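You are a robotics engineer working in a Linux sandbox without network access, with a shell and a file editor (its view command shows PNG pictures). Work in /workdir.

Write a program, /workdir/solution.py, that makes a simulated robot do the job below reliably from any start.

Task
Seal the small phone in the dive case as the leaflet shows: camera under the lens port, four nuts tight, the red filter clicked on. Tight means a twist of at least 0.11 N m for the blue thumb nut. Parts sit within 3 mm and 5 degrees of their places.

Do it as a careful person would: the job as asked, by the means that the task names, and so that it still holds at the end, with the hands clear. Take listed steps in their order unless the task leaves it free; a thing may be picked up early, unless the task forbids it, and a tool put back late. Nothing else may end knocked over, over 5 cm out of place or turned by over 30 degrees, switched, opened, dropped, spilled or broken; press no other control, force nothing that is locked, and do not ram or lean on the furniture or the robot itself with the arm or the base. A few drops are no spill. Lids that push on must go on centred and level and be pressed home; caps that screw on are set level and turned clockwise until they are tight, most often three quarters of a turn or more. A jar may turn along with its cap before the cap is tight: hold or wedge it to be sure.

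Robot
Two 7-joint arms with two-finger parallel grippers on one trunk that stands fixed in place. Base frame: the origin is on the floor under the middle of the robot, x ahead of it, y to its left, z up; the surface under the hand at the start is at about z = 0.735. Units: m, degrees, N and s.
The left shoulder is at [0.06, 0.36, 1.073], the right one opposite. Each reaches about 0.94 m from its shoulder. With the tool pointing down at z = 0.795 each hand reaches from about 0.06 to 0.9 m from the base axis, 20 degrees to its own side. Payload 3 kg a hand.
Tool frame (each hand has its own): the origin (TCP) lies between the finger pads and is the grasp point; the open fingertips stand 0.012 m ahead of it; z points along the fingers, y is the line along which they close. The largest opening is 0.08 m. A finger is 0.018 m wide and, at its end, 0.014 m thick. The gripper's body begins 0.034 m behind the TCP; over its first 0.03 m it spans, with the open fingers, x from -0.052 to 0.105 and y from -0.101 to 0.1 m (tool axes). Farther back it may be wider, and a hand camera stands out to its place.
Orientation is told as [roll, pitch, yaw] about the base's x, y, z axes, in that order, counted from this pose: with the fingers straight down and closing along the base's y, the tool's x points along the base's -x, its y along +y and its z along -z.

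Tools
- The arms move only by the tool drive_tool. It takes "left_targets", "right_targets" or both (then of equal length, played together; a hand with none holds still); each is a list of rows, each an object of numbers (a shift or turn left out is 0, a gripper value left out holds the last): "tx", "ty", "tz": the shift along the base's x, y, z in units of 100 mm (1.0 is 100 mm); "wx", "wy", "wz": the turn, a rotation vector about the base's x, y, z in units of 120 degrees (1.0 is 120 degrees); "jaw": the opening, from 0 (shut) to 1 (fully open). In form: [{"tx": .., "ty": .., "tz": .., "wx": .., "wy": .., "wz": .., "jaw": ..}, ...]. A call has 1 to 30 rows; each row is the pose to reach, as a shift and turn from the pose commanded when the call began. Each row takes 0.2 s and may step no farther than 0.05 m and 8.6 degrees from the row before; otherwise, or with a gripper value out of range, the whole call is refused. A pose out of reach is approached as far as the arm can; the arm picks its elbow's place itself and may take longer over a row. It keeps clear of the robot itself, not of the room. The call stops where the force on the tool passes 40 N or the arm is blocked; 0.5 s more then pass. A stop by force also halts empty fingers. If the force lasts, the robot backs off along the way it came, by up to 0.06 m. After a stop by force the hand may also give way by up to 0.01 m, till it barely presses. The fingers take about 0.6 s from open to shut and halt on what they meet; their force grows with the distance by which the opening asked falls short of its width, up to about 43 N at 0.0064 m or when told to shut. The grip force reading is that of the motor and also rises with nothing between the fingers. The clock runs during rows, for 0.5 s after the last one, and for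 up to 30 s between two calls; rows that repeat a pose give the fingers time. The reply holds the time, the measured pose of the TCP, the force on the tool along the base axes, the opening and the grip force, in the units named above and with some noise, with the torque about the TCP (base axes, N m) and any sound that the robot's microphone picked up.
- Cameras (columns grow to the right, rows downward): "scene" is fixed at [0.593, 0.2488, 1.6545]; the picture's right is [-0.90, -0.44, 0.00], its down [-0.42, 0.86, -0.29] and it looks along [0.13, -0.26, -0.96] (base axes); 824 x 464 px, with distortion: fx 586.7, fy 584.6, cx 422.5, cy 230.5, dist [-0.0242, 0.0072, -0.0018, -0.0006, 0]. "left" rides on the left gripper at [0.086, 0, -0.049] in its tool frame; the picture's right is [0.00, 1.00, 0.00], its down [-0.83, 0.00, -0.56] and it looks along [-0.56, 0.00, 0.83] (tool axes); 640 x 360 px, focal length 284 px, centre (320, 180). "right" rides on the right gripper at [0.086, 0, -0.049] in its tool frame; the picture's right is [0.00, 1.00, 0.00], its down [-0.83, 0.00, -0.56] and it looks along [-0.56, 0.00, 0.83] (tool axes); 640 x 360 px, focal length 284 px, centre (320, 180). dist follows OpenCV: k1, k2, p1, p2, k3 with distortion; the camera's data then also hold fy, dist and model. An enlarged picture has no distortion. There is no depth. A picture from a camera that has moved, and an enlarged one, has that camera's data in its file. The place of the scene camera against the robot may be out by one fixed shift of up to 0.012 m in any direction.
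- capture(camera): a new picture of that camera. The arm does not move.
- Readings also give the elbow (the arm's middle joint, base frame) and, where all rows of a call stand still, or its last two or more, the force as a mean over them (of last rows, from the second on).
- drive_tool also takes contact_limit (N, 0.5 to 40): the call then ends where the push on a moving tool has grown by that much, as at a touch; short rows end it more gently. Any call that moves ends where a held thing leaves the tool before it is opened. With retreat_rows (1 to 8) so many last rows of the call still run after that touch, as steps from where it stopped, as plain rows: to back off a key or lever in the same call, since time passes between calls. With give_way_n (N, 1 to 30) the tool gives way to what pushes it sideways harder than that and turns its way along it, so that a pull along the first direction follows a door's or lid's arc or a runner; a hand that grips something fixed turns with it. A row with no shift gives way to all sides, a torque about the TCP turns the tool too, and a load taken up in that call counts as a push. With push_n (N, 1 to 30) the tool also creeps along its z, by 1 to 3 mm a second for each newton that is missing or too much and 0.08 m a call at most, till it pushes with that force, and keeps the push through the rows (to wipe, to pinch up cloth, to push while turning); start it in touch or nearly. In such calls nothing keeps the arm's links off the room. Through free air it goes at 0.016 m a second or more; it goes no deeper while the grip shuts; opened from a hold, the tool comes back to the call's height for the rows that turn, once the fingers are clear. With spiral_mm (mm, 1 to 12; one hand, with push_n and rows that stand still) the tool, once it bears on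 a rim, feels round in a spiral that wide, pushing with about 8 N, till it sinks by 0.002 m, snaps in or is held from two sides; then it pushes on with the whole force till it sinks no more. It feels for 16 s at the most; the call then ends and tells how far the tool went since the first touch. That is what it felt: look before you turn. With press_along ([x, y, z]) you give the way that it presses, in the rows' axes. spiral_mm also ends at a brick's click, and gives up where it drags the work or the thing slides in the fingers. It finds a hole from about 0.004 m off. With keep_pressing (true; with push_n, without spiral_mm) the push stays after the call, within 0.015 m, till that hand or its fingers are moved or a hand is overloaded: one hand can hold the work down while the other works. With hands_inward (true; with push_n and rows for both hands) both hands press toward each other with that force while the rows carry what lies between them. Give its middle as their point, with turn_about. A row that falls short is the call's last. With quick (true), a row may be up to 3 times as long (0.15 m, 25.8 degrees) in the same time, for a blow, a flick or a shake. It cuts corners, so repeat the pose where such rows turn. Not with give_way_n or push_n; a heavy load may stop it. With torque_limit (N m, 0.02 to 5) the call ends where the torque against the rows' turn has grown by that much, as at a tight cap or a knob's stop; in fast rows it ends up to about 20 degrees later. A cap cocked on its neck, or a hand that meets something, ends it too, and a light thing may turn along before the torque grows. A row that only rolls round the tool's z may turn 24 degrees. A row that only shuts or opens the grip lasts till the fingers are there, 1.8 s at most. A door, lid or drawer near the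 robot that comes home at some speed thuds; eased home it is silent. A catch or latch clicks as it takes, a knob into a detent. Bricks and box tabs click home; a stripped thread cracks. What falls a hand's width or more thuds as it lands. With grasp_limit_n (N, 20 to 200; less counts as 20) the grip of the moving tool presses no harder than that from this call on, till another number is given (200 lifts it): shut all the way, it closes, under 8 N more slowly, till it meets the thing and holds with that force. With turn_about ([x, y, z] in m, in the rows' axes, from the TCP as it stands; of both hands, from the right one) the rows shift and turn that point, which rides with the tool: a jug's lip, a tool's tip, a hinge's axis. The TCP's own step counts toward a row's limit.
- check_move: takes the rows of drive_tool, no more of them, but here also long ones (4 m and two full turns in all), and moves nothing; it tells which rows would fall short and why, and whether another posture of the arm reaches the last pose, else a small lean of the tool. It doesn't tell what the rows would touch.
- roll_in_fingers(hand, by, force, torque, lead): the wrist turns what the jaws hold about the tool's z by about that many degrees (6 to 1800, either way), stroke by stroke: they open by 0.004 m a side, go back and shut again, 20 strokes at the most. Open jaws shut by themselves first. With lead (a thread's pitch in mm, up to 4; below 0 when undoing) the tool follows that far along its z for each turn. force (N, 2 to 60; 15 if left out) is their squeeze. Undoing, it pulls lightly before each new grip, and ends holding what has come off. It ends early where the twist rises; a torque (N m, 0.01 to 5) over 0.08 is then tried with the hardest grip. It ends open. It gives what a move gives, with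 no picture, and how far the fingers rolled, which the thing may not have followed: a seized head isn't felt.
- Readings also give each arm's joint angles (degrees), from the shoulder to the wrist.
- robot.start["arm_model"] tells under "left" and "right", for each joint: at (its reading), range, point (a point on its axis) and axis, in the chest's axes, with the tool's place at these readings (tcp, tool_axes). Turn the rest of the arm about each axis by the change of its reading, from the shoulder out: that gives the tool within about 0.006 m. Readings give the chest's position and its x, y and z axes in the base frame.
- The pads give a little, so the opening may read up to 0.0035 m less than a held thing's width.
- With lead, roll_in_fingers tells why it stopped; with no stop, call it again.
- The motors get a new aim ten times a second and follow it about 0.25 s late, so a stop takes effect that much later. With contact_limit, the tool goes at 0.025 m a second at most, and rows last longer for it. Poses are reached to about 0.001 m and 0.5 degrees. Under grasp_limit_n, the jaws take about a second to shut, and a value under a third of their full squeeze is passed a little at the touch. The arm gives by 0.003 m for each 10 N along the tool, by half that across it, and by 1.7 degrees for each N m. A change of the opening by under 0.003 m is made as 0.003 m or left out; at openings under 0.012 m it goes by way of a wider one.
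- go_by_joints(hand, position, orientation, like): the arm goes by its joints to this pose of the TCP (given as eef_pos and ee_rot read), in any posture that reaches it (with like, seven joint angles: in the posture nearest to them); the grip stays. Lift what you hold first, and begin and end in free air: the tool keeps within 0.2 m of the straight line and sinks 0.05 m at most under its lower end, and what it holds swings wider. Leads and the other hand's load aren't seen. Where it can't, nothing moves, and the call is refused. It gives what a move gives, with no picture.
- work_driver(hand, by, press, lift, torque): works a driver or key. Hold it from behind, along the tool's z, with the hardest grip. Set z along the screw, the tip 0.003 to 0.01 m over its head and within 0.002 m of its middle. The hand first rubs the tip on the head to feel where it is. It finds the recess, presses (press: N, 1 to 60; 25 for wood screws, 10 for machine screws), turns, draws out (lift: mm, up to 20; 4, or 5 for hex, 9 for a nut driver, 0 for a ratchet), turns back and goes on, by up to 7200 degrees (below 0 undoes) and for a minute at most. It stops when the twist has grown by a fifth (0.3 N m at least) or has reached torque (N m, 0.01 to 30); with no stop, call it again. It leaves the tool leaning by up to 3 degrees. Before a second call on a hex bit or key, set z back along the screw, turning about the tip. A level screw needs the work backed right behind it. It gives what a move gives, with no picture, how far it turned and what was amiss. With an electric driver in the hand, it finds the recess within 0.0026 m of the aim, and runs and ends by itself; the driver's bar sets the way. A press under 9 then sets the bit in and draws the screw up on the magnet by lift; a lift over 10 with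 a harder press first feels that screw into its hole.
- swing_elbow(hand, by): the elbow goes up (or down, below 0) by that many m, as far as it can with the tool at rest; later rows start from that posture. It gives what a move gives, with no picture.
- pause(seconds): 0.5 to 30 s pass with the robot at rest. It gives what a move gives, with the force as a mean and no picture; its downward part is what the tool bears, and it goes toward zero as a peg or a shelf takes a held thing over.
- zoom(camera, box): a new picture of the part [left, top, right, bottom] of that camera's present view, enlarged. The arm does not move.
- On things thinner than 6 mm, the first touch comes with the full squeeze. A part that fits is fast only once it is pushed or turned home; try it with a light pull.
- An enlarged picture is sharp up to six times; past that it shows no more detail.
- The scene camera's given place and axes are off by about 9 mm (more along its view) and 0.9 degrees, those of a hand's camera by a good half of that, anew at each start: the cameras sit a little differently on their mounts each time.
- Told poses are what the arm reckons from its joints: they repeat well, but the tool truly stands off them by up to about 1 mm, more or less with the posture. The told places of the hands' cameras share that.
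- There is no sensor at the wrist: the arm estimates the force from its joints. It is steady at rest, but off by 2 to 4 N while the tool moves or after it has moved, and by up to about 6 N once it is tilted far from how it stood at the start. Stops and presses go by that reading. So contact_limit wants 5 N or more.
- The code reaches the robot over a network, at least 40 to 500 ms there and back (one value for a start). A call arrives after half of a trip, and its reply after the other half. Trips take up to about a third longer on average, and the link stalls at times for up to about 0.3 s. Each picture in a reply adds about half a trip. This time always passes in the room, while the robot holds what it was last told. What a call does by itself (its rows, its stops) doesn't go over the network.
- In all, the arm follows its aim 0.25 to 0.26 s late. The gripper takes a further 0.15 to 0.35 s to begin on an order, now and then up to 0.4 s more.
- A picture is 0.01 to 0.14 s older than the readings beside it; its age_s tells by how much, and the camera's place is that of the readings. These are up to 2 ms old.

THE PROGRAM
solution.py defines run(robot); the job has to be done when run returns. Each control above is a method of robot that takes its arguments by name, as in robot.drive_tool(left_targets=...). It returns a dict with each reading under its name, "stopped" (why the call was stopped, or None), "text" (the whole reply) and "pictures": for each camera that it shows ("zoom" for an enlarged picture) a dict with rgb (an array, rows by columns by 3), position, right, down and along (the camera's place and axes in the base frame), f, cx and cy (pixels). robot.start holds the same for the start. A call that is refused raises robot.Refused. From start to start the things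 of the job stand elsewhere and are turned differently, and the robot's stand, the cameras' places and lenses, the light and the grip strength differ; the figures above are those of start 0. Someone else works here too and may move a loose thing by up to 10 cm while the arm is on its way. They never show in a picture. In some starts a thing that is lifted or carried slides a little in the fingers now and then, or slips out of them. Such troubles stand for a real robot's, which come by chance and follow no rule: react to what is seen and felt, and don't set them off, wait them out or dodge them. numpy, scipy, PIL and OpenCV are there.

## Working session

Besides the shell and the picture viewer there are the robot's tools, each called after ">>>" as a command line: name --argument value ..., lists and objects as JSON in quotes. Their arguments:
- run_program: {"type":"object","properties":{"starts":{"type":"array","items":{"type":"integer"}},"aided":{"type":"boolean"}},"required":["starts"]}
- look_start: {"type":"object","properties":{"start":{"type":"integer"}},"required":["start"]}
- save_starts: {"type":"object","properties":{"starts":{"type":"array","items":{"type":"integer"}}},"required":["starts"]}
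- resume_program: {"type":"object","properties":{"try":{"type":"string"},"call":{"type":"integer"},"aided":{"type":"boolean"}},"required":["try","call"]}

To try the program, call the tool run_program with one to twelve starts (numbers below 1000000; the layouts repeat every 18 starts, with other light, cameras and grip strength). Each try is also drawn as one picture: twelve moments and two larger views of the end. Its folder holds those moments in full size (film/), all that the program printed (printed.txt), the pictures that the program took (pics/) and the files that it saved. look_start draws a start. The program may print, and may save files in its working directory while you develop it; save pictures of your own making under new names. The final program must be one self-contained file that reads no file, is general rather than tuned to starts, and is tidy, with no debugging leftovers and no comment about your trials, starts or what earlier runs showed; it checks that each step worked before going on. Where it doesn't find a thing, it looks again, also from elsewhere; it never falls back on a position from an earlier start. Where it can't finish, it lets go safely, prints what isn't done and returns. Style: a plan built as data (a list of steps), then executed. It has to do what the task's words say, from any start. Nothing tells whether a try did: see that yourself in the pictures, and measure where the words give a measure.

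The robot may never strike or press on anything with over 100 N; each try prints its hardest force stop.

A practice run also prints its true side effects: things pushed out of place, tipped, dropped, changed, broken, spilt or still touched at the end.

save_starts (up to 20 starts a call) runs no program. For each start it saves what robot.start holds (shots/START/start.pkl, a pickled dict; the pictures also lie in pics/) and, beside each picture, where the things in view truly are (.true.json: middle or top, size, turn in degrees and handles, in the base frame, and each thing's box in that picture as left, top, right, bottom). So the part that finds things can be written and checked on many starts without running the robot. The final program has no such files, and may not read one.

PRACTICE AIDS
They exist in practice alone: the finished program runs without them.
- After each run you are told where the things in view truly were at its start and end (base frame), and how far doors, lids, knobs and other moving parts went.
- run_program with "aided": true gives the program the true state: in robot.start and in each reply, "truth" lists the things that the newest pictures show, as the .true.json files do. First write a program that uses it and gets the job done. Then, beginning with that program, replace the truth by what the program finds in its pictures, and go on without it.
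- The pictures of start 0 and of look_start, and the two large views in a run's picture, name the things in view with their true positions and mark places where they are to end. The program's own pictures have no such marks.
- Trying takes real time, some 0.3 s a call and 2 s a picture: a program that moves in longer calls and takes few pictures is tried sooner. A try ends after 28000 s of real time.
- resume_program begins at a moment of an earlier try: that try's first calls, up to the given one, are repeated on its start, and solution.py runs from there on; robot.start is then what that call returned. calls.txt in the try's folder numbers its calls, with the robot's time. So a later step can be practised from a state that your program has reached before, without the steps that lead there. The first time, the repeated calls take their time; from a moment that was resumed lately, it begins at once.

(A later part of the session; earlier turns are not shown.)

```bash
cd /workdir; cat src/f_job.py; cat w/log.py; cat w/build.py; cat w/ed.py
```

```text
# --------------------------------------------------------------------------------------- job

ATTEMPTS = 8
PROOF_TORQUE = 0.14
LOOKOUTS = [((0.55, 0.28, 1.08), 0), ((0.60, 0.05, 1.05), -5), ((0.42, 0.10, 1.08), 20), ((0.42, 0.20, 1.20), 8)]
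# The housing is best worked on crosswise before the robot, so that each hand has one end of it.
WORKPLACE = level([0.46, 0, 0], -90)
# A view is the wrist's twist, the hand's pitch, and the camera's distance as a share of the usual one.
TWO_VIEWS = [(-45, -10, 1.05), (45, 0, 1.0)]
SIX_VIEWS = [(90, 10, 1.0), (45, -20, 0.85), (0, 15, 0.8), (0, -15, 1.1), (-45, 20, 0.9), (-90, 0, 1.0)]
SIGHT = turn([0, -29 * DEG, 0]) @ UP
PITCHES = np.arange(-180, 180, 7.5)
ANYWHERE = spread((20, 20, 20), (15, 15, 15))
LEVEL = spread((4, 4, 1), (0.15, 0.15, 2))
AS_IT_LAY = spread((3, 3, 0.03), (0.05, 0.05, 2))
IN_THE_FINGERS = spread((1.5, 0.5, 1.5), (0.3, 3, 0.5))
MOUNT = spread((5, 5, 5), (0.6, 0.6, 0.6))
Grasp = namedtuple("Grasp", "cost arm pose way width opening final")
Option = namedtuple("Option", "cost pose")


class Job:
    """The steps of the job and the skills that they are made of."""

    def __init__(self, robot):
        link = Link(robot)
        self.arms = [Arm(link, "left"), Arm(link, "right")]
        self.bench = Bench()
        self.attempt, self.random, self.case_brought = 0, np.random.default_rng(0), False

    def vary(self, scale):
        """A change to make a repeated attempt differ from the first."""
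        return self.random.uniform(-1, 1, np.shape(scale)) * scale * min(self.attempt, 1)

    # Moving

    def nearer_arm(self, thing):
        return min(self.arms, key=lambda arm: dist(arm.shoulder, thing.pose[:3, 3]))

    def cross(self, arm, goal, gap=None):
        """Rises clear of the things on the table, passes over them and comes down at a pose."""
        start, end = (shifted(T, UP * self.bench.rise(arm.extent(T), (10 if arm.load else 25) * MM))
                      for T in (arm.aim, goal))
        if dist(start, arm.aim) > MM:
            arm.move(start)
        if gap is not None and abs(gap - arm.gap) > MM:
            arm.jaws(gap)
        arm.glide(end)
        if dist(end, goal) > 0:
            arm.move(goal)

    def make_way(self, arm):
        for other in self.arms:
            if other is not arm and dist(other.aim, other.home) > 0.03:
                self.cross(other, other.home)

    def travel(self, arm, goal, gap=None):
        self.make_way(arm)
        self.cross(arm, goal, gap)

    # Looking

    def survey(self):
        shots = []
        for arm, ((x, y, z), pitch) in product(self.arms, LOOKOUTS):
            where = np.array([x, y * arm.sign, z]) + self.vary([0.05, 0.05, 0.04])
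            self.travel(arm, tool(where, self.vary(20)) @ pitched(pitch), 15 * MM)
            shots.append(arm.look())
        self.bench.note(shots)

    def viewpoint(self, arm, thing, twist, pitch, share):
        """A tool pose from which the camera sees a thing, leaning toward the shoulder as far as it must."""
        target = thing.body.mean(0)
        distance = share * (0.14 + 0.36 * np.ptp(thing.kind.body[:, 0]))
        yaw = arm.easy_yaw(thing.pose) + twist * arm.sign + self.vary(20)
        axis = unit(np.cross(UP, arm.shoulder - target))
        options = []
        for lean, back in product(range(0, 61, 6), (1, 1.25, 1.6, 2)):
            T = tool(target, yaw, axis * lean * DEG) @ pitched(pitch + self.vary(4))
            T = T @ pose(-CAMERA[:3, 3] - back * distance * SIGHT)
            options.append(Option(2 * arm.strain(T) + lean / 20 + 4 * (back - 1), T))
        for option in islice(cheapest(options, lambda o: self.bench.rise(arm.extent(o.pose)) / (5 * MM)), 6):
            if arm.can_reach(option.pose):
                return option.pose
        return None

    def look(self, arm, thing, margin):
        """A picture of a thing, in which what may stand before it is masked."""
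        shot = arm.look(thing.body, margin)
        for other in self.bench.things:
            on_top = thing is self.bench.case and other.seated is not None and other.kind is not PHONE
            if on_top or other is arm.load and other is not thing:
                for shape in other.kind.opaque:
                    shot.hide(place(other.pose, shape))
        return shot

    def pictures(self, arm, views, *things):
        """For each thing its pictures from several views, which are aimed at the first."""
        self.make_way(arm)
        shots = []
        for view in views:
            goal = self.viewpoint(arm, things[0], *view)
            if goal is not None:
                self.cross(arm, goal)
                shots.append([self.look(arm, thing, 20 * MM) for thing in things])
        if len(shots) < 2:
            raise Setback(f"the {arm.side} camera cannot get to see the {things[0].kind.name}")
        return list(zip(*shots))

    def accept(self, thing, fit):
        if fit.quality < 0.38:
            self.bench.misses.append(thing.pose)
            raise Setback(f"the {thing.kind.name} is not seen where it should be")
        thing.pose = fit.pose

    def locate(self, thing, arm):
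        """Finds a thing exactly. A round one looks alike from both sides, and keeps its top where it was."""
        top = thing.pose[:3, 2]
        shots, = self.pictures(arm, TWO_VIEWS, thing)
        self.accept(thing, find_part(shots, thing.kind, thing.pose, ANYWHERE))
        thing.pose = levelled(thing.pose, 8 if thing.kind.round else 2)
        if thing.kind.round and thing.pose[:3, 2] @ top < 0:
            thing.pose = thing.pose @ pitched(180)

    def glance(self, thing, arm, spreads):
        """Corrects a thing's pose by a picture from where the hand stands."""
        shot = self.look(arm, thing, 8 * MM)
        self.accept(thing, fit_edges([shot], thing.kind.edges, thing.pose, spreads, 5 * MM))

    def measure(self, thing, arm):
        """A part's pose in the housing's frame."""
        case = self.bench.case
        if thing.seated is not None:
            thing.pose = case.pose @ thing.seated
        close, wide = self.pictures(arm, TWO_VIEWS, thing, case)
        self.accept(case, fit_edges(wide, CASE_RIM, case.pose, LEVEL, 8 * MM))
        self.accept(thing, find_part(close, thing.kind, thing.pose, ANYWHERE))
        case.pose = levelled(case.pose, 2)
        return inverse(case.pose) @ thing.pose

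    def calibrate(self):
        """Finds how each camera sits on its mount, and the table's height, from views round the housing."""
        case = self.bench.case
        for arm in sorted(self.arms, key=lambda arm: -arm.sign * case.pose[1, 3]):
            shots, = self.pictures(arm, SIX_VIEWS, case)
            fit = find_part(shots, case.kind, case.pose, np.r_[ANYWHERE, MOUNT])
            self.accept(case, fit)
            case.pose, arm.mount = levelled(case.pose, 2), fit.mount
            surface = self.bench.support(case.pose[None, :3, 3])
            if surface and tilt_of(case.pose) < 0.1:
                self.bench.table += 0.6 * (case.pose[2, 3] - surface)

    # Handling

    def grasps(self, thing, seat):
        """The ways to grasp a thing. Those that cannot take it straight to its seat cost more."""
        kind = thing.kind
        for arm, grip, pitch in product(self.arms, kind.grips, PITCHES):
            T = thing.pose @ grip.frame @ pitched(pitch)
            if T[2, 2] > -0.6:
                continue
            onward = 0.0 if seat is None else arm.strain(self.seat_pose(seat) @ grip.frame)
            if kind.round:
                onward = arm.strain(tool(self.seat_pose(seat)[:3, 3], arm.easy_yaw(self.seat_pose(seat))))
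            final = grip.final and pitch == 0 and onward < np.inf
            cost = (grip.cost + 0.5 * (arm is not self.nearer_arm(thing)) + tilt_of(T) / 60 + self.vary(0.7)
                    + (onward if final else 5 + abs(pitch) / 90 + abs(pitch - np.clip(pitch, -22.5, 45)) / 15))
            down = UP if final else unit(T[2, :3] * [-1, 0, -1])
            for rank, bite in enumerate(kind.bites):
                G = T @ pose(-down * (TIP * down[2] + 9 * MM * abs(down[0]) - bite * MM))
                strain = arm.strain(G)
                for play, risk in ((12, 0.0), (7, 1.0), (3.5, 2.5)):
                    yield Grasp(cost + strain + 0.9 * rank + risk, arm, G, G[:3, :3] @ down,
                                grip.width, grip.width + play * MM, final)

    def pick_up(self, thing, seat=None):
        """Finds a thing exactly, grasps it and lifts it; gives the grasp."""
        self.locate(thing, self.nearer_arm(thing))
        if any(apart(thing.pose, other.pose) < 9 * MM and other.kind is thing.kind
               for other in self.bench.assembled.values()):
            self.bench.misses.append(thing.pose)
            raise Setback(f"that {thing.kind.name} is already in place")
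        options = cheapest(list(self.grasps(thing, seat)), lambda g: self.bench.hazard(g.pose, g.opening))
        for grasp in islice(options, 40):
            arm, above = grasp.arm, shifted(grasp.pose, -grasp.way * 35 * MM)
            self.make_way(arm)
            if arm.can_reach(above) and arm.can_reach(grasp.pose):
                break
        else:
            raise Setback(f"no hand can grasp the {thing.kind.name}")
        held = inverse(grasp.pose) @ thing.pose
        self.cross(arm, above, grasp.opening)
        self.glance(thing, arm, AS_IT_LAY if thing.kind.round else LEVEL)
        goal = (shifted(grasp.pose, thing.pose[:3, 3] - place(grasp.pose, held[:3, 3])) if thing.kind.round
                else thing.pose @ inverse(held))
        arm.settle(shifted(goal, -grasp.way * 16 * MM))
        if arm.feel(grasp.way * 16 * MM, 8) > 2 * MM:
            raise Setback(f"the fingers met something on the way to the {thing.kind.name}")
        held[:3, 3] += place(inverse(arm.tcp), goal[:3, 3]) * [1, 0, 1]
        arm.jaws(0)
        if arm.gap < 5 * MM or grasp.final and not -4.5 * MM < arm.gap - grasp.width < 2 * MM:
            arm.jaws(grasp.opening)
            raise Setback(f"the fingers did not close squarely on the {thing.kind.name}")
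        arm.load, arm.held = thing, pose(held[:3, 3], TOOL_DOWN) if grasp.final and thing.kind.round else held
        arm.move(shifted(arm.aim, -grasp.way * 20 * MM), step=6 * MM)
        return grasp

    def places(self, arm):
        """The tool poses at which the load would stand on a surface, as upright as the hand allows."""
        thing, bench = arm.load, self.bench
        lowest = {pitch: arm.extent(tool() @ pitched(pitch))[:, 2] for pitch in PITCHES}
        pitch = min((pitch for pitch, z in lowest.items() if z[:len(HAND)].min() > z[len(HAND):].min() + 3 * MM),
                    key=lambda pitch: angle((tool() @ pitched(pitch) @ arm.held)[:3, 2], UP) + abs(pitch) / 20)
        for spot, yaw in product(bench.spots(), range(0, 360, 30)):
            T = tool(spot, yaw) @ pitched(pitch)
            T = shifted(T, (spot - place(T, arm.held[:3, 3])) * [1, 1, 0])
            surface = bench.support(place(T @ arm.held, thing.kind.body * (2 if thing.kind.round else 1)))
            if surface:
                T[2, 3] = surface - lowest[pitch].min()
                yield Option(arm.strain(T) + self.awkwardness(thing, T @ arm.held) + self.vary(0.3), T)

    def awkwardness(self, thing, T):
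        """The cost of a thing's place. Phone and lid can be taken best if they lie lengthwise."""
        if thing is self.bench.case:
            return apart(T, WORKPLACE) / 0.1 + abs(wrap(yaw_of(T) - yaw_of(WORKPLACE))) / 15
        return dist(T[:2, 3], (0.56, 0)) / 0.1 + (0 if thing.kind.round else 4 * abs(T[1, 0]))

    def put_down(self, arm):
        thing = arm.load
        opening = min(arm.gap + 12 * MM, WIDEST)

        def crowding(option):
            room = self.bench.room(thing, option.pose @ arm.held)
            return np.inf if room < 10 * MM else (3 * np.exp(-room / (15 * MM))
                                                  + self.bench.hazard(shifted(option.pose, UP * 2 * MM), opening, thing))

        self.make_way(arm)
        goal = next((option.pose for option in islice(cheapest(list(self.places(arm)), crowding), 40)
                     if arm.can_reach(option.pose)), None)
        if goal is None:
            raise Setback(f"there is no place to put the {thing.kind.name} down")
        self.cross(arm, shifted(goal, UP * 20 * MM))
        arm.feel(-UP * 24 * MM, 7)
        self.release(arm, opening)
        thing.pose = goal @ arm.held

    def release(self, arm, opening):
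        arm.load = None
        arm.jaws(opening)
        arm.move(shifted(arm.aim, UP * 25 * MM), step=6 * MM)

    def let_go(self):
        """Puts down what the hands hold and draws them back."""
        for arm in sorted(self.arms, key=lambda arm: arm.load is not None):
            try:
                if arm.load:
                    self.put_down(arm)
            except Setback:
                if arm.load:
                    arm.feel(-UP * (arm.extent(arm.aim)[:, 2].min() - self.bench.table + 4 * MM), 7)
                    self.release(arm, min(arm.gap + 6 * MM, WIDEST))
            self.cross(arm, arm.home)

    def recover(self):
        self.let_go()
        self.survey()
        if self.case_brought:
            self.bring_case()

    # Assembling

    def bring_case(self):
        """Finds the housing and, while it is empty, sees to it that it stands level at the workplace."""
        case = self.bench.case
        self.locate(case, self.nearer_arm(case))
        if not self.bench.assembled and (tilt_of(case.pose) > 0.1 or self.awkwardness(case, case.pose) > 1.5):
            self.put_down(self.pick_up(case).arm)
            self.locate(case, self.nearer_arm(case))
        self.case_brought = True

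    def seat_pose(self, seat):
        """Where a part belongs. The filter belongs on the lid's port, wherever the lid sits."""
        offset = self.bench.assembled["lid"].seated[:3, 3] * [1, 1, 0] if seat is FILTER_SEAT else 0
        return self.bench.case.pose @ pose(np.array(seat.place) * MM + offset)

    def fetch(self, thing, seat):
        """Gets a part into a final grip, laying it down better first if need be; gives the arm."""
        for _ in range(6):
            grasp = self.pick_up(thing, seat)
            if grasp.final:
                return grasp.arm
            self.put_down(grasp.arm)
        raise Setback(f"the {seat.kind.name} does not come to lie where it can be taken well")

    def set_in(self, thing, seat):
        """Carries a part to its seat and lowers it in; gives the arm that did so."""
        bench, arm = self.bench, self.fetch(thing, seat)

        def goal(yaw, height=0.0):
            return self.seat_pose(seat) @ level(UP * height * MM, yaw) @ inverse(arm.held)

        yaw = min(range(0, 360, 15) if seat.kind.round else [0],
                  key=lambda yaw: arm.strain(goal(yaw)) + bench.hazard(goal(yaw), seat.opening * MM, thing)
                  + dist(place(goal(yaw), CAMERA[:3, 3]), bench.case.pose[:3, 3]) / -0.1)
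        self.travel(arm, goal(yaw, seat.hover))
        self.glance(thing, arm, IN_THE_FINGERS)
        arm.held = inverse(arm.tcp) @ thing.pose
        self.glance(bench.case, arm, LEVEL)
        if tilt_of(goal(yaw)) > 8:
            raise Setback(f"the {thing.kind.name} has turned in the fingers")
        arm.settle(goal(yaw, seat.depth + 4))
        arm.feel(-UP * (seat.depth + 6) * MM, 7)
        for search in ({}, {"spiral_mm": 3}):
            if (arm.tcp - goal(yaw))[2, 3] > 2 * MM:
                arm.press(8, **search)
        if (arm.tcp - goal(yaw))[2, 3] > 0.7 * seat.depth * MM:
            raise Setback(f"the {thing.kind.name} does not go in")
        self.release(arm, seat.opening * MM)
        thing.pose = self.seat_pose(seat)
        return arm

    def insert(self, seat):
        """Sees to it that a part sits in its seat. A nut that slides over the thread is turned over."""
        bench = self.bench
        thing = bench.choose(seat.kind, self.seat_pose(seat))
        arm = self.nearer_arm(thing)
        for _ in range(4):
            if apart(thing.pose, self.seat_pose(seat)) < 35 * MM:
                seated = self.measure(thing, arm)
                if self.sits(seated, seat) and seat.kind is NUT and seated[2, 3] < (NUT_DOWN + 2) * MM:
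                    thing.pose = level(thing.pose[:3, 3]) @ pitched(180)
                elif self.sits(seated, seat):
                    bench.loose.remove(thing)
                    thing.seated, bench.assembled[seat.name] = seated, thing
                    bench.case.kind = CLOSED_CASE if "lid" in bench.assembled else FILLED_CASE
                    return
            arm = self.set_in(thing, seat)
        raise Setback(f"the {thing.kind.name} does not sit in its place")

    def sits(self, seated, seat):
        x, y, z = seated[:3, 3] / MM - seat.place
        return (np.hypot(x, y) < 2.5 and z < 1.5
                and (tilt_of(seated) < 10 if seat.kind.round else tilt_of(seated) < 2 and abs(yaw_of(seated)) < 3))

    def nut_grip(self, seat, yaw):
        """The tool pose at which the fingers straddle a nut on its stud."""
        x, y, _ = np.array(seat.place) * MM
        z = max(self.bench.assembled[seat.name].seated[2, 3], NUT_DOWN * MM) + TIP - NUT.bites[0] * MM
        return tool(place(self.bench.case.pose, [x, y, z]), yaw)

    def aim_at_nut(self, arm, seat, yaw):
        """Goes above a nut on its stud; gives the exact pose to grip it."""
        self.travel(arm, shifted(self.nut_grip(seat, yaw), UP * seat.hover * MM), seat.opening * MM)
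        self.glance(self.bench.case, arm, LEVEL)
        return self.nut_grip(seat, yaw)

    def straddle(self, arm, goal):
        arm.settle(shifted(goal, UP * 14 * MM))
        if arm.feel(-UP * 14 * MM, 8) > 2 * MM:
            raise Setback("the fingers met something on the way to a nut")

    def screw_down(self, seat):
        """Spins a nut down its stud, with a grip too light to turn the housing along."""
        nut = self.bench.assembled[seat.name]
        arm = self.nearer_arm(nut)
        for _ in range(7):
            self.straddle(arm, self.aim_at_nut(arm, seat, arm.easy_yaw(nut.pose) + 70))
            rolled, met = arm.roll(760, 10, 0.08, THREAD)
            nut.seated = shifted(nut.seated, -UP * rolled / 360 * THREAD * MM)
            if met or nut.seated[2, 3] < NUT_DOWN * MM:
                nut.seated = self.measure(nut, arm)
                if met and nut.seated[2, 3] < (NUT_DOWN + 0.8) * MM:
                    return
        raise Setback("the nut does not go down")

    def tighten(self, *seats):
        """Tightens two opposite nuts, one with each hand. Meanwhile the other hand leans out of the
        way and cages the other nut between its fingers, so that the housing cannot turn along."""
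        seats = sorted(seats, key=lambda seat: -self.seat_pose(seat)[1, 3])
        yaws = bearing((self.seat_pose(seats[0]) - self.seat_pose(seats[1]))[:, 3]) + np.array([180, 0])
        goals = [self.aim_at_nut(*entry) for entry in zip(self.arms, seats, yaws)]
        cages = [shifted(backed(backed(goal, -TIP) @ pitched(-22), TIP), UP * 3.4 * MM) for goal in goals]
        for arm, cage in zip(self.arms[::-1], cages[::-1]):
            self.cross(arm, shifted(cage, UP * 25 * MM))
            self.straddle(arm, cage)
        for arm, other, goal, cage in zip(self.arms, self.arms[::-1], goals, cages):
            other.jaws(21 * MM)
            arm.move(goal, step=4 * MM, gap=28 * MM)
            self.twist(arm, goal)
            arm.move(goal, cage, step=4 * MM, gap=28 * MM)
        for arm in self.arms:
            arm.jaws(28 * MM)
        self.let_go()

    def twist(self, arm, goal):
        """Turns a nut until it has stood the proof torque three times running. Between the proofs
        it gets a firm stroke, with a grip that slips before the thread can come to harm."""
        start, proofs = goal @ level(yaw=-22), 0
        for _ in range(14):
            arm.settle(start)
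            proofs = proofs + 1 if arm.roll(45, 60, PROOF_TORQUE, THREAD)[1] else 0
            if proofs == 3:
                return
            arm.settle(start)
            arm.jaws(0, grasp_limit_n=26)
            arm.move(arm.aim @ level(yaw=45))
            arm.jaws(26 * MM)
        raise Setback("the nut does not get tight")

    def click(self, seat):
        """Presses on the filter with the closed fingertips until it clicks."""
        thing = self.bench.assembled[seat.name]
        arm = self.nearer_arm(thing)
        top = thing.seated[:3, 3] + UP * (thing.kind.body[:, 2].max() + TIP)
        self.travel(arm, tool(place(self.bench.case.pose, top + UP * seat.hover * MM), arm.easy_yaw(thing.pose)), 0)
        self.glance(self.bench.case, arm, LEVEL)
        arm.settle(tool(place(self.bench.case.pose, top + UP * 6 * MM), arm.easy_yaw(thing.pose)))
        arm.feel(-UP * 10 * MM, 7)
        clicked = any(arm.press(force) for force in (15, 20, 25, 30))
        arm.move(shifted(arm.aim, UP * 25 * MM), step=6 * MM)
        thing.seated = self.measure(thing, arm)
        if not self.sits(thing.seated, seat) or not clicked and thing.seated[2, 3] > (FILTER_DOWN + 0.6) * MM:
            raise Setback("the filter does not click on")


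Step = namedtuple("Step", "task action arguments")
PLAN = [
    Step("find the housing", Job.survey, ()),
    Step("calibrate the cameras", Job.calibrate, ()),
    Step("find the parts", Job.survey, ()),
    Step("bring the housing within reach of both hands", Job.bring_case, ()),
    Step("calibrate the cameras at the place of work", Job.calibrate, ()),
    Step("lay the phone in, camera at the port's end", Job.insert, [PHONE_SEAT]),
    Step("put the lid on, port over the camera", Job.insert, [LID_SEAT]),
    *[step for seat in NUT_SEATS for step in (Step(f"set {seat.name} on its stud", Job.insert, [seat]),
                                              Step(f"screw {seat.name} down", Job.screw_down, [seat]))],
    Step("tighten nuts 1 and 2", Job.tighten, NUT_SEATS[:2]),
    Step("tighten nuts 3 and 4", Job.tighten, NUT_SEATS[2:]),
    Step("set the filter on the port", Job.insert, [FILTER_SEAT]),
    Step("click the filter on", Job.click, [FILTER_SEAT]),
    Step("draw the hands back", Job.let_go, ()),
]


def carry_out(job, step):
    """Does a step, looking over the table anew after each setback; tells whether it worked."""
    for job.attempt in range(ATTEMPTS):
        try:
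            if job.attempt:
                job.recover()
            step.action(job, *step.arguments)
            return True
        except Setback as setback:
            print(f"Setback at '{step.task}': {setback}")
    return False


def run(robot):
    job = Job(robot)
    for k, step in enumerate(PLAN):
        if not carry_out(job, step):
            try:
                job.let_go()
            except Setback as setback:
                print(f"The hands are not clear: {setback}")
            print("Not done: " + "; ".join(step.task for step in PLAN[k:]))
            return
    print("Done: the phone is sealed in, four nuts are tight and the filter is clicked on.")


# ---- dev logging
import pickle, time, functools, base64, traceback
np.set_printoptions(suppress=True, linewidth=200)
_L={}
def show(T): return f'{(T[:3,3]*1e3).round(1)} yaw {yaw_of(T):.1f} tilt {tilt_of(T):.1f}'
def P(*a): print(f"[{_L['link'].readings.get('time_s',0):7.1f} c{_L['n']} p{_L['pic']}]",*a,flush=True)
def hook(cls,name):
    def deco(f):
        old=getattr(cls,name)
        setattr(cls,name,lambda *a,**k:f(old,*a,**k)); return f
    return deco
@hook(Link,'call')
def _(old,self,control,**k):
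    _L['link']=self; _L['n']+=1
    r=old(self,control,**k)
    if r.get('pictures'): _L['pic']+=len(r['pictures'])
    if 'truth' in r: _L['truth']=r['truth']
    if control=='check_move':
        if 'fall short' in r['text'] and (VERBOSE or 'another posture' not in r['text']): P('   check:',r['text'][:260])
    else:
        ex=[l[:130] for l in r['text'].split('\n') if l.startswith(('stopped','heard','fingers rolled','strokes','since','spiral','felt')) and 'as much as was asked' not in l or 'out of reach' in l or 'spiral_mm' in k and not l.startswith(('left_','right_','time_s','chest'))]
        if ex and control!='swing_elbow': P('  ',control,ex)
    return r
@hook(Arm,'feel')
def _(old,self,shift,force):
    s=old(self,shift,force); P(f'   feel {self.side} {np.linalg.norm(shift)*1e3:.1f} short {s*1e3:.1f} F',self.reading('ft_force'),'gap',self.gap); return s
@hook(Arm,'press')
def _(old,self,force,**k):
    a=self.tcp; s=old(self,force,**k); P(f'   press {force} {k} moved',((self.tcp-a)[:3,3]*1e3).round(1),s); return s
@hook(Job,'accept')
def _(old,self,thing,fit):
    P(f'  fit {thing.kind.name} q {fit.quality:.2f}',show(fit.pose),'| d',((fit.pose-thing.pose)[:3,3]*1e3).round(1), (np.r_[fit.mount[:3]*1e3,fit.mount[3:]/DEG].round(2) if _L.get('cal') and fit.mount is not None else ''))
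    return old(self,thing,fit)
@hook(Job,'measure')
def _(old,self,thing,arm):
    s=old(self,thing,arm); P('  measured',thing.kind.name,show(s)); return s
@hook(Job,'pick_up')
def _(old,self,thing,seat=None):
    g=old(self,thing,seat); a=g.arm
    P(f'  grasp {thing.kind.name} {a.side} cost {g.cost:.1f} final {g.final} lean {tilt_of(g.pose):.0f} yaw {a.yaw(g.pose):.0f} stretch {a.stretch(g.pose):.3f} open {g.opening*1e3:.0f} gap {a.gap*1e3:.1f} grip',a.reading('grip_force'),'held',(a.held[:3,3]*1e3).round(1),f'{tilt_of(a.held):.0f}'); return g
@hook(Job,'put_down')
def _(old,self,arm):
    t=arm.load; old(self,arm); P('  put',t.kind.name,show(t.pose),f'lean {tilt_of(arm.aim):.0f}')
@hook(Bench,'note')
def _(old,self,shots):
    try: old(self,shots)
    finally:
        if self.case: P('  board',show(self.board),'|','; '.join(f'{t.kind.name} {(t.pose[:2,3]*1e3).round()}' for t in self.things))
@hook(Arm,'glide')
def _(old,self,goal):
    t=self.link.readings['time_s']; r=time.time()
    try: old(self,goal)
    finally:
        q=self.reading('joint angles'); e=dist(self.tcp[:3,3],goal[:3,3])*1e3; dt=self.link.readings['time_s']-t
        if VERBOSE or abs(q[2])>35 or e>1.5 or dt>10 or time.time()-r>15: P('   glide',self.side,show(goal),q,f'err {e:.1f} t {dt:.1f} real {time.time()-r:.1f}')
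import zlib
_FITS=[]
@hook(Shot,'__init__')
def _(old,self,picture,arm):
    old(self,picture,arm); self.n=_L['pic']
def _rec(f):
    def g(shots,*a):
        _L['depth']=_L.get('depth',0)+1
        try: r=f(shots,*a)
        finally: _L['depth']-=1
        if not _L['depth']:
            b=[x.name if isinstance(x,Kind) else [tuple(e) for e in x] if isinstance(x,list) else x for x in a]
            pickle.dump((f.__name__,_L['n'],[(s.n,s.mount,zlib.compress(s.blind.tobytes())) for s in shots],b,tuple(r)),open('fits.pkl','ab'))
        return r
    return g
fit_edges=_rec(fit_edges); find_part=_rec(find_part)
_fb=find_board
def find_board(shots,z):
    f=_fb(shots,z); P(f'  board q {f.quality:.2f}'); return f
def _state(job):
    b=job.bench; t=lambda t:(t.kind.name,t.pose,t.seated)
    return dict(mount=[a.mount for a in job.arms],table=b.table,board=b.board,case=t(b.case) if b.case else None,loose=[t(x) for x in b.loose],assembled={k:t(x) for k,x in b.assembled.items()},brought=job.case_brought,shoulder=[a.shoulder for a in job.arms])
def _restore(job,s):
    K={k.name:k for k in (CASE,PHONE,LID,NUT,FILTER)}; b=job.bench
    def t(e):
        x=Thing(K[e[0]],e[1]); x.seated=e[2]; return x
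    for a,m in zip(job.arms,s['mount']): a.mount=m
    b.table,b.board,b.case,b.loose,b.assembled,job.case_brought=s['table'],s['board'],t(s['case']),[t(e) for e in s['loose']],{k:t(e) for k,e in s['assembled'].items()},s['brought']
    if b.assembled: b.case.kind=CLOSED_CASE if 'lid' in b.assembled else FILLED_CASE
_co=carry_out
def carry_out(job,step):
    k=[s.task for s in PLAN].index(step.task); _L.setdefault('link',job.arms[0].link)
    if RESUME:
        if k<RESUME[0]: return True
        if k==RESUME[0]: _restore(job,pickle.loads(base64.b64decode(RESUME[1])))
    if k>=STOP: return True
    _L['cal']='calibrate' in step.task
    P(f'== {k} {step.task}  (real {time.time()-_L["t0"]:.0f} s, table {job.bench.table*1e3:.1f})')
    pickle.dump(_state(job),open(f'state{k}.pkl','wb'))
    return _co(job,step)
_run=run
def run(robot):
    _L.update(n=0,pic=0,t0=time.time())
    robot.start.setdefault("arm_model",{s:{"point":[[0.06,0.36*k,0]]} for s,k in (("left",1),("right",-1))})
    _run(robot); P(f'end real {time.time()-_L["t0"]:.0f} s')
VERBOSE=False; RESUME=None; STOP=99
"""build.py [final] [stop=K] [resume=RUN:K] [extra=file]"""
import sys,glob,base64,re
s=''.join(open(f).read() for f in sorted(glob.glob('/workdir/src/*.py')))
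o=dict(a.split('=') if '=' in a else (a,1) for a in sys.argv[1:])
if 'final' not in o:
    s+=open('/workdir/w/log.py').read()
    if 'stop' in o: s+=f"STOP={o['stop']}\n"
    if 'resume' in o:
        r,k=o['resume'].split(':'); d=glob.glob(f'/workdir/runs/{r}*')[0]
        s+=f"RESUME=({k},{base64.b64encode(open(f'{d}/state{k}.pkl','rb').read())!r})\n"
        print(d,[l for l in open(d+'/printed.txt') if f'== {k} ' in l])
    if 'extra' in o: s+=open(o['extra']).read()
open('/workdir/solution.py','w').write(s)
compile(s,'solution.py','exec')
def sub(f,a,b):
    s=open(f).read(); assert s.count(a)==1,(f,a,s.count(a)); open(f,'w').write(s.replace(a,b))
G='src/a_geo.py';J='src/f_job.py';B='src/e_bench.py';S='src/b_shapes.py';V='src/c_vision.py';A='src/d_arm.py';LOG='w/log.py'
```

```bash
cd /workdir; ls runs | tail -12; for d in runs/029_*; do echo "#### $d"; grep -nE "Setback|stopped: |Not done|Done|end real" $d/printed.txt | grep -v "roll_in\|contact" | cut -c1-220; done
```

```text
026_start7
026_start9
027_start7
028_start7
029_start1
029_start10
029_start14
029_start17
029_start4
029_start6
029_start7
029_start8
#### runs/029_start1
88:Setback at 'screw nut 2 down': the housing is not seen where it should be
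118:Setback at 'screw nut 3 down': the fingers met something on the way to a nut
126:Setback at 'screw nut 3 down': the housing is not seen where it should be
215:Done: the phone is sealed in, four nuts are tight and the filter is clicked on.
216:[ 1843.1 c795 p187] end real 938 s
#### runs/029_start10
133:Setback at 'set nut 4 on its stud': the nut does not go in
206:Done: the phone is sealed in, four nuts are tight and the filter is clicked on.
207:[ 1653.5 c732 p165] end real 898 s
#### runs/029_start14
170:Setback at 'set the filter on the port': the filter is not seen where it should be
197:Done: the phone is sealed in, four nuts are tight and the filter is clicked on.
198:[ 1586.0 c702 p162] end real 844 s
#### runs/029_start17
3:Setback at 'find the housing': the board is not to be seen
38:Setback at 'lay the phone in, camera at the port's end': the left arm stopped: stopped in row 4 (left hand): the held thing left the tool; the commanded pose is now the measured one
48:Setback at 'lay the phone in, camera at the port's end': the left arm stopped: stopped in row 4 (left hand): the held thing left the tool; the commanded pose is now the measured one
147:Setback at 'set nut 4 on its stud': the nut is not seen where it should be
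189:Setback at 'tighten nuts 1 and 2': turning stopped: the force on the tool passed its limit at 40 N (the readings are from after the stop); the commanded pose is now the measured one
238:Setback at 'set the filter on the port': the filter does not go in
254:Setback at 'set the filter on the port': the filter does not go in
270:Setback at 'set the filter on the port': the filter does not go in
282:Setback at 'set the filter on the port': the filter has turned in the fingers
298:Setback at 'set the filter on the port': the filter does not go in
314:Setback at 'set the filter on the port': the filter does not go in
330:Setback at 'set the filter on the port': the filter does not go in
346:Setback at 'set the filter on the port': the filter does not go in
349:Not done: set the filter on the port; click the filter on; draw the hands back
350:[ 2783.6 c1362 p324] end real 1413 s
#### runs/029_start4
39:Setback at 'put the lid on, port over the camera': the lid is not seen where it should be
50:Setback at 'put the lid on, port over the camera': the lid is not seen where it should be
205:Done: the phone is sealed in, four nuts are tight and the filter is clicked on.
206:[ 1800.2 c757 p175] end real 928 s
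#### runs/029_start6
3:Setback at 'find the housing': the board is not to be seen
35:Setback at 'lay the phone in, camera at the port's end': the phone slipped out of the fingers
134:Setback at 'screw nut 3 down': the housing is not seen where it should be
215:Done: the phone is sealed in, four nuts are tight and the filter is clicked on.
216:[ 1883.4 c793 p191] end real 979 s
#### runs/029_start7
109:Setback at 'screw nut 3 down': the housing is not seen where it should be
195:Done: the phone is sealed in, four nuts are tight and the filter is clicked on.
196:[ 1561.8 c695 p161] end real 843 s
#### runs/029_start8
46:Setback at 'put the lid on, port over the camera': the lid slipped out of the fingers
56:Setback at 'put the lid on, port over the camera': the lid slipped out of the fingers
105:Setback at 'set nut 2 on its stud': the nut slipped out of the fingers
124:Setback at 'screw nut 2 down': the housing is not seen where it should be
230:Done: the phone is sealed in, four nuts are tight and the filter is clicked on.
231:[ 1935.9 c846 p204] end real 984 s
```

```bash
cd /workdir; sed -n '/== 17 /,$p' runs/029_start17/printed.txt | cut -c1-230 | head -120
```

```text
[ 1965.0 c883 p205] == 17 set the filter on the port  (real 979 s, table 735.4)
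[ 1972.5 c889 p207]   fit filter q 0.74 [683.8 137.3 745.4] yaw 61.1 tilt 9.1 | d [-1.2  4.5 -2.4] 
[ 1979.9 c895 p208]   fit filter q 0.70 [683.4 137.7 745.4] yaw 61.9 tilt 9.1 | d [-0.5  0.4  0. ] 
[ 1984.8 c897 p208]    feel left 16.0 short 0.0 F [-1.   0.2 -2. ] gap 0.047
[ 1988.5 c899 p208]   grasp filter left cost 2.0 final True lean 9 yaw -119 stretch 0.578 open 47 gap 34.2 grip 24.4 held [-0.4 -0.  11.2] 0
[ 1992.1 c902 p209]   fit filter q 0.66 [417.5 -53.1 812.1] yaw -96.0 tilt 1.6 | d [-0.4 -0.4  0.3] 
[ 1992.1 c903 p210]   fit housing q 0.99 [419.7  -7.9 734.4] yaw -94.5 tilt 0.1 | d [-2.3  0.8 -1. ] 
[ 1997.1 c905 p210]    feel left 12.0 short 6.6 F [ 0.2  1.5 -2. ] gap 0.0342
[ 1999.2 c906 p210]    press 8 {} moved [ 0.3 -0.1 -0.5] 
[ 2016.1 c907 p210]    drive_tool ["left joints allow a turn about the tool's z of: [200.0, -200.0]", 'the left tool went since the first touch: [-0.0021, 0.0017, -0.0013]', 'stops so far: 2, the hardest at 40 N']
[ 2016.1 c907 p210]    press 8 {'spiral_mm': 3} moved [-2.3  1.7 -1.3] 
[ 2028.2 c918 p214]   fit housing q 0.89 [418.7  -7.8 734.3] yaw -94.8 tilt 0.1 | d [-1.1  0.1 -0.1] 
[ 2028.2 c918 p214]   fit filter q 0.67 [415.6 -52.  770.5] yaw -154.1 tilt 7.0 | d [-1.3  0.2  4.7] 
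[ 2028.2 c918 p214]   measured filter [44.3  0.6 36.1] yaw -59.4 tilt 7.0
[ 2039.7 c925 p216]   fit filter q 0.59 [415.1 -52.  772.3] yaw 114.7 tilt 9.5 | d [-0.5 -0.   1.8] 
[ 2045.7 c931 p217]   fit filter q 0.56 [416.  -52.4 772.4] yaw 113.0 tilt 9.5 | d [ 0.8 -0.4  0.1] 
[ 2050.4 c933 p217]    feel right 16.0 short 0.0 F [ 1.8 -0.8  1.4] gap 0.0467
[ 2054.1 c935 p217]   grasp filter right cost 0.2 final True lean 10 yaw 84 stretch 0.409 open 47 gap 33.9 grip 24.2 held [-0.2  0.   8.1] 0
[ 2056.7 c938 p218]   fit filter q 0.75 [415.2 -51.3 811.5] yaw 84.9 tilt 6.8 | d [-0.1  0.7  0.7] 
[ 2056.7 c939 p219]   fit housing q 0.87 [420.4  -8.1 734.8] yaw -96.4 tilt 0.3 | d [ 1.7 -0.2  0.5] 
[ 2061.0 c941 p219]    feel right 12.0 short 8.8 F [ 1.4 -2.1  2.6] gap 0.0339
[ 2063.2 c942 p219]    press 8 {} moved [-0.2 -0.2 -0.4] 
[ 2070.9 c943 p219]    drive_tool ["right joints allow a turn about the tool's z of: [200.0, -210.0]", 'the right tool went since the first touch: [0.0009, -0.0083, -0.0006]', 'stops so far: 2, the hardest at 40 N']
[ 2070.9 c943 p219]    press 8 {'spiral_mm': 3} moved [ 1.  -8.6 -0.6] 
Setback at 'set the filter on the port': the filter does not go in
[ 2082.0 c949 p219]    feel right 24.0 short 3.2 F [ 2.  -2.1  2.3] gap 0.0339
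[ 2085.5 c951 p219]   put filter [570.1   5.7 748. ] yaw 120.0 tilt 0.7 lean 8
[ 2113.6 c972 p227]   board q 0.74
[ 2113.6 c972 p227]   board [640.6   5.6 735.3] yaw 0.0 tilt 0.0 | housing [420.  -8.]; phone [420.  -8.]; lid [421.  -8.]; nut [450. -84.]; nut [391.  69.]; nut [466.  60.]; nut [375. -76.]; nut [776. 264.]; filter [574.   3.]
[ 2122.9 c978 p229]   fit housing q 0.87 [419.7 -10.2 735.5] yaw -96.1 tilt 0.5 | d [-0.6 -2.1  0.7] 
[ 2132.1 c985 p231]   fit filter q 0.83 [571.3   4.5 746.3] yaw 74.3 tilt 1.3 | d [-3.   1.5 -1.6] 
[ 2138.6 c991 p232]   fit filter q 0.82 [571.8   4.9 746.3] yaw 74.8 tilt 0.0 | d [0.6 0.4 0. ] 
[ 2143.5 c993 p232]    feel left 16.0 short 0.0 F [ 0.2  1.  -0.5] gap 0.047
[ 2146.9 c995 p232]   grasp filter left cost -0.5 final True lean 0 yaw -1 stretch 0.546 open 47 gap 34.2 grip 23.8 held [0.7 0.  8.5] 0
[ 2151.1 c998 p233]   fit filter q 0.77 [415.2 -54.2 812.4] yaw -96.0 tilt 0.5 | d [-0.1  0.4  0.6] 
[ 2151.1 c999 p234]   fit housing q 0.99 [419.5 -10.3 734.4] yaw -94.5 tilt 0.0 | d [-0.2 -0.1 -1.1] 
[ 2155.8 c1001 p234]    feel left 12.0 short 8.3 F [-0.2  2.  -2. ] gap 0.0342
[ 2158.0 c1002 p234]    press 8 {} moved [ 0.7 -1.   0. ] 
[ 2175.0 c1003 p234]    drive_tool ["left joints allow a turn about the tool's z of: [200.0, -200.0]", 'the left tool went since the first touch: [-0.0013, -0.0012, -0.0003]', 'stops so far: 2, the hardest at 40 N']
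[ 2175.0 c1003 p234]    press 8 {'spiral_mm': 3} moved [-1.4 -1.1 -0.4] 
Setback at 'set the filter on the port': the filter does not go in
[ 2186.1 c1009 p234]    feel left 24.0 short 2.4 F [-1.7  1.5  0.1] gap 0.0339
[ 2189.6 c1011 p234]   put filter [570.6   5.6 748.1] yaw -120.1 tilt 0.8 lean 0
[ 2217.6 c1031 p242]   board q 0.72
[ 2217.6 c1031 p242]   board [640.3   5.5 735.3] yaw -0.0 tilt 0.0 | housing [420. -10.]; phone [420. -10.]; lid [420. -11.]; nut [451. -86.]; nut [387.  66.]; nut [463.  59.]; nut [376. -80.]; nut [776. 264.]; filter [573.   3.]
[ 2226.2 c1037 p244]   fit housing q 0.96 [419.7 -10.9 735.9] yaw -96.2 tilt 0.6 | d [ 0.2 -0.7  1.4] 
[ 2236.3 c1044 p246]   fit filter q 0.86 [570.9   5.6 746.8] yaw 92.4 tilt 0.7 | d [-2.1  2.2 -1.1] 
[ 2243.6 c1050 p247]   fit filter q 0.82 [570.7   5.5 746.8] yaw 92.6 tilt 0.0 | d [-0.1 -0.1  0. ] 
[ 2248.5 c1052 p247]    feel left 16.0 short 0.0 F [-1.4  1.8 -0.9] gap 0.047
[ 2252.0 c1054 p247]   grasp filter left cost -0.7 final True lean 0 yaw -103 stretch 0.545 open 47 gap 34.2 grip 24.1 held [0.2 0.  8.5] 0
[ 2255.1 c1057 p248]   fit filter q 0.79 [415.6 -55.4 813. ] yaw -96.1 tilt 0.6 | d [-0.   0.2  0.6] 
[ 2255.1 c1058 p249]   fit housing q 0.99 [419.5 -11.2 734.3] yaw -94.7 tilt 0.0 | d [-0.3 -0.2 -1.5] 
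[ 2259.7 c1060 p249]    feel left 12.0 short 8.8 F [0.  3.  0.4] gap 0.0342
[ 2261.8 c1061 p249]    press 8 {} moved [0.1 0.  0. ] 
[ 2278.7 c1062 p249]    drive_tool ["left joints allow a turn about the tool's z of: [200.0, -200.0]", 'the left tool went since the first touch: [0.0042, 0.001, -0.001]', 'stops so far: 2, the hardest at 40 N']
[ 2278.7 c1062 p249]    press 8 {'spiral_mm': 3} moved [ 4.1  1.1 -1.1] 
Setback at 'set the filter on the port': the filter does not go in
[ 2289.1 c1068 p249]    feel left 24.0 short 0.0 F [-1.8  3.1  2.8] gap 0.0339
[ 2293.0 c1070 p249]   put filter [570.3 -24.5 748. ] yaw -90.0 tilt 0.7 lean 0
[ 2320.0 c1090 p257]   board q 0.74
[ 2320.0 c1090 p257]   board [640.2   5.5 735.3] yaw 0.0 tilt 0.0 | housing [419. -11.]; phone [420. -11.]; lid [420. -12.]; nut [451. -87.]; nut [387.  65.]; nut [463.  58.]; nut [376. -80.]; nut [776. 264.]; filter [572. -28.]
[ 2329.2 c1096 p259]   fit housing q 0.94 [420.5 -13.4 735.9] yaw -95.8 tilt 0.5 | d [ 1.  -2.2  1.6] 
[ 2336.7 c1102 p261]   fit filter q 0.64 [570.3 -26.2 747.2] yaw 147.0 tilt 10.6 | d [-1.9  1.6 -0.6] 
[ 2343.1 c1108 p262]   fit filter q 0.70 [570.4 -25.3 747. ] yaw 148.1 tilt 10.6 | d [ 0.1  0.9 -0.2] 
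[ 2347.9 c1110 p262]    feel right 16.0 short 0.0 F [ 1.7 -1.2  1.5] gap 0.047
[ 2351.8 c1112 p262]   grasp filter right cost 0.7 final True lean 11 yaw 102 stretch 0.545 open 47 gap 34.2 grip 21.1 held [-0.3  0.  10.8] 0
[ 2355.2 c1115 p263]   fit filter q 0.75 [416.8 -57.9 813.2] yaw 84.1 tilt 11.9 | d [0.5 0.1 0.7] 
[ 2355.2 c1116 p264]   fit housing q 0.88 [422.  -13.4 735. ] yaw -95.8 tilt 0.2 | d [ 1.5  0.  -0.9] 
Setback at 'set the filter on the port': the filter has turned in the fingers
[ 2365.4 c1121 p264]    feel right 24.0 short 2.9 F [ 1.6 -1.   1.6] gap 0.0339
[ 2369.0 c1123 p264]   put filter [570.2   5.5 748.7] yaw 119.9 tilt 3.1 lean 15
[ 2393.5 c1143 p272]   board q 0.75
[ 2393.5 c1143 p272]   board [640.2   5.7 735.3] yaw -0.0 tilt 0.0 | housing [422. -13.]; phone [422. -13.]; lid [423. -14.]; nut [452. -90.]; nut [391.  63.]; nut [467.  55.]; nut [377. -82.]; nut [776. 264.]; filter [572.   2.]
[ 2402.6 c1149 p274]   fit housing q 0.89 [420.6 -13.5 735.9] yaw -95.8 tilt 0.6 | d [-1.4 -0.1  0.9] 
[ 2412.4 c1156 p276]   fit filter q 0.77 [569.6   4.9 746.9] yaw 84.0 tilt 0.6 | d [-2.4  2.5 -1. ] 
[ 2418.6 c1162 p277]   fit filter q 0.82 [569.3   4.9 746.9] yaw 82.3 tilt 0.0 | d [-0.3  0.1  0. ] 
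[ 2423.4 c1164 p277]    feel left 16.0 short 0.0 F [ 0.6  2.7 -1.8] gap 0.047
[ 2427.4 c1166 p277]   grasp filter left cost -0.6 final True lean 0 yaw -66 stretch 0.545 open 47 gap 34.2 grip 21.7 held [-0.1  0.   8.5] 0
[ 2430.8 c1169 p278]   fit filter q 0.72 [417.1 -58.2 812.5] yaw -96.0 tilt 1.0 | d [0.1 0.2 0.4] 
[ 2430.8 c1170 p279]   fit housing q 0.99 [420.2 -13.6 734.4] yaw -94.2 tilt 0.0 | d [-0.4 -0.  -1.4] 
[ 2435.3 c1172 p279]    feel left 12.0 short 8.6 F [ 0.7  2.8 -0.6] gap 0.0342
[ 2437.4 c1173 p279]    press 8 {} moved [ 0.2 -0.1 -0.1] 
[ 2454.3 c1174 p279]    drive_tool ["left joints allow a turn about the tool's z of: [200.0, -200.0]", 'the left tool went since the first touch: [0.0031, 0.0025, -0.0007]', 'stops so far: 2, the hardest at 40 N']
[ 2454.3 c1174 p279]    press 8 {'spiral_mm': 3} moved [ 3.3  2.7 -0.7] 
Setback at 'set the filter on the port': the filter does not go in
[ 2464.9 c1180 p279]    feel left 24.0 short 4.4 F [-0.6  2.4 -0.2] gap 0.0339
[ 2468.2 c1182 p279]   put filter [570.2   5.8 748.1] yaw -120.1 tilt 0.8 lean 0
[ 2494.6 c1202 p287]   board q 0.69
[ 2494.6 c1202 p287]   board [640.2   5.2 735.3] yaw 0.0 tilt 0.0 | housing [420. -14.]; phone [420. -14.]; lid [421. -14.]; nut [453. -89.]; nut [388.  62.]; nut [464.  56.]; nut [377. -83.]; nut [776. 264.]; filter [572.   2.]
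[ 2505.1 c1208 p289]   fit housing q 0.91 [422.2 -13.2 735.9] yaw -95.0 tilt 0.5 | d [2.  0.3 1.4] 
[ 2515.1 c1215 p291]   fit filter q 0.77 [569.9   4.9 746.9] yaw 43.1 tilt 4.0 | d [-2.   3.2 -0.9] 
[ 2523.3 c1221 p292]   fit filter q 0.88 [569.7   5.1 746.9] yaw 42.5 tilt 0.0 | d [-0.1  0.3  0. ] 
[ 2528.1 c1223 p292]    feel left 16.0 short 0.0 F [-0.9  2.4 -1. ] gap 0.047
[ 2532.1 c1225 p292]   grasp filter left cost -0.3 final True lean 0 yaw -167 stretch 0.545 open 47 gap 33.9 grip 21.3 held [-0.1  0.   8.6] 0
[ 2536.4 c1228 p293]   fit filter q 0.78 [419.2 -56.4 813.4] yaw -95.1 tilt 0.2 | d [0.  0.9 1.4] 
[ 2536.4 c1229 p294]   fit housing q 0.99 [421.7 -13.2 734.5] yaw -93.5 tilt 0.0 | d [-0.5  0.  -1.4] 
[ 2540.7 c1231 p294]    feel left 12.0 short 8.8 F [-0.1  1.1 -0.9] gap 0.0339
[ 2542.8 c1232 p294]    press 8 {} moved [0. 0. 0.] 
[ 2549.3 c1233 p294]    drive_tool ["left joints allow a turn about the tool's z of: [200.0, -200.0]", 'the left tool went since the first touch: [-0.0021, -0.0008, -0.0003]', 'stops so far: 2, the hardest at 40 N', 'stopped in ro
[ 2549.3 c1233 p294]    press 8 {'spiral_mm': 3} moved [-1.7 -0.9 -0.1] 
Setback at 'set the filter on the port': the filter does not go in
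[ 2560.3 c1239 p294]    feel left 24.0 short 6.7 F [ 0.3  1.7 -1.8] gap 0.0339
[ 2563.5 c1241 p294]   put filter [570.2   5.2 747.9] yaw -150.0 tilt 0.1 lean 0
[ 2591.6 c1261 p302]   board q 0.72
[ 2591.6 c1261 p302]   board [640.3   5.5 735.3] yaw 0.0 tilt 0.0 | housing [422. -13.]; phone [422. -13.]; lid [422. -14.]; nut [455. -88.]; nut [388.  62.]; nut [464.  57.]; nut [379. -83.]; nut [776. 264.]; filter [572.   3.]
[ 2601.0 c1267 p304]   fit housing q 0.93 [421.7 -14.3 735.8] yaw -95.0 tilt 0.5 | d [ 0.  -1.2  1.3] 
[ 2612.8 c1274 p306]   fit filter q 0.80 [570.    4.9 746.9] yaw 51.3 tilt 0.1 | d [-1.8  2.2 -0.9] 
[ 2621.2 c1280 p307]   fit filter q 0.84 [570.4   5.3 746.9] yaw 51.0 tilt 0.0 | d [0.4 0.4 0. ] 
[ 2625.9 c1282 p307]    feel left 16.0 short 0.0 F [ 0.2  2.8 -2.1] gap 0.047
[ 2629.4 c1284 p307]   grasp filter left cost -0.5 final True lean 0 yaw -159 stretch 0.545 open 47 gap 34.2 grip 23.8 held [0.2 0.  8.5] 0
[ 2633.5 c1287 p308]   fit filter q 0.78 [418.7 -57.8 813.2] yaw -95.2 tilt 1.4 | d [-0.3  0.1  0.5] 
[ 2633.5 c1288 p309]   fit housing q 0.99 [421.2 -14.3 734.4] yaw -93.5 tilt 0.0 | d [-0.5  0.  -1.4] 
[ 2639.4 c1291 p309]    feel left 12.0 short 8.4 F [-0.9  3.9  0.4] gap 0.0342
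[ 2641.5 c1292 p309]    press 8 {} moved [ 0.2 -0.2  0. ] 
[ 2658.4 c1293 p309]    drive_tool ["left joints allow a turn about the tool's z of: [200.0, -210.0]", 'the left tool went since the first touch: [0.003, 0.0006, -0.0008]', 'stops so far: 2, the hardest at 40 N']
[ 2658.4 c1293 p309]    press 8 {'spiral_mm': 3} moved [ 3.   0.4 -0.7] 
Setback at 'set the filter on the port': the filter does not go in
[ 2670.4 c1299 p309]    feel left 24.0 short 0.0 F [-1.4  4.3  3.5] gap 0.0342
[ 2674.2 c1301 p309]   put filter [570.3   5.4 748.2] yaw -30.0 tilt 1.1 lean 0
[ 2701.5 c1321 p317]   board q 0.74
```

```bash
cd /workdir; cat w/picmap.py w/tile.py; python w/picmap.py 029_start17 206 207 208 209 210 213 214 216 217 218 231 232 233 234
```

```text
import sys,glob
d=glob.glob(f'/workdir/runs/{sys.argv[1]}')[0]
f=sorted((x for x in glob.glob(d+'/pics/*.png') if not x.split('/')[-1].startswith('000')),key=lambda x:int(x.split('/')[-1].split('_')[0]))
print(len(f),*[f[int(k)-1] for k in sys.argv[2:]])
import cv2,numpy as np,sys
n=int(sys.argv[1]); w=int(sys.argv[2]); fs=sys.argv[3:]
a=[cv2.imread(f) for f in fs]
h=max(int(x.shape[0]*w/x.shape[1]) for x in a)
b=[]
for x,f in zip(a,fs):
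    y=cv2.resize(x,(w,int(x.shape[0]*w/x.shape[1])),interpolation=cv2.INTER_AREA); z=np.zeros((h,w,3),np.uint8); z[:y.shape[0]]=y
    cv2.putText(z,f.split('/')[-1][:-4],(4,14),0,0.45,(255,0,255),1); b.append(z)
while len(b)%n: b.append(np.zeros_like(b[0]))
cv2.imwrite('/workdir/w/v.png',np.vstack([np.hstack(b[i:i+n]) for i in range(0,len(b),n)]))
324 /workdir/runs/029_start17/pics/953_zoom.png /workdir/runs/029_start17/pics/956_zoom.png /workdir/runs/029_start17/pics/962_zoom.png /workdir/runs/029_start17/pics/969_zoom.png /workdir/runs/029_start17/pics/970_zoom.png /workdir/runs/029_start17/pics/984_zoom.png /workdir/runs/029_start17/pics/985_zoom.png /workdir/runs/029_start17/pics/992_zoom.png /workdir/runs/029_start17/pics/998_zoom.png /workdir/runs/029_start17/pics/1006_zoom.png /workdir/runs/029_start17/pics/1053_zoom.png /workdir/runs/029_start17/pics/1059_zoom.png /workdir/runs/029_start17/pics/1066_zoom.png /workdir/runs/029_start17/pics/1067_zoom.png
```

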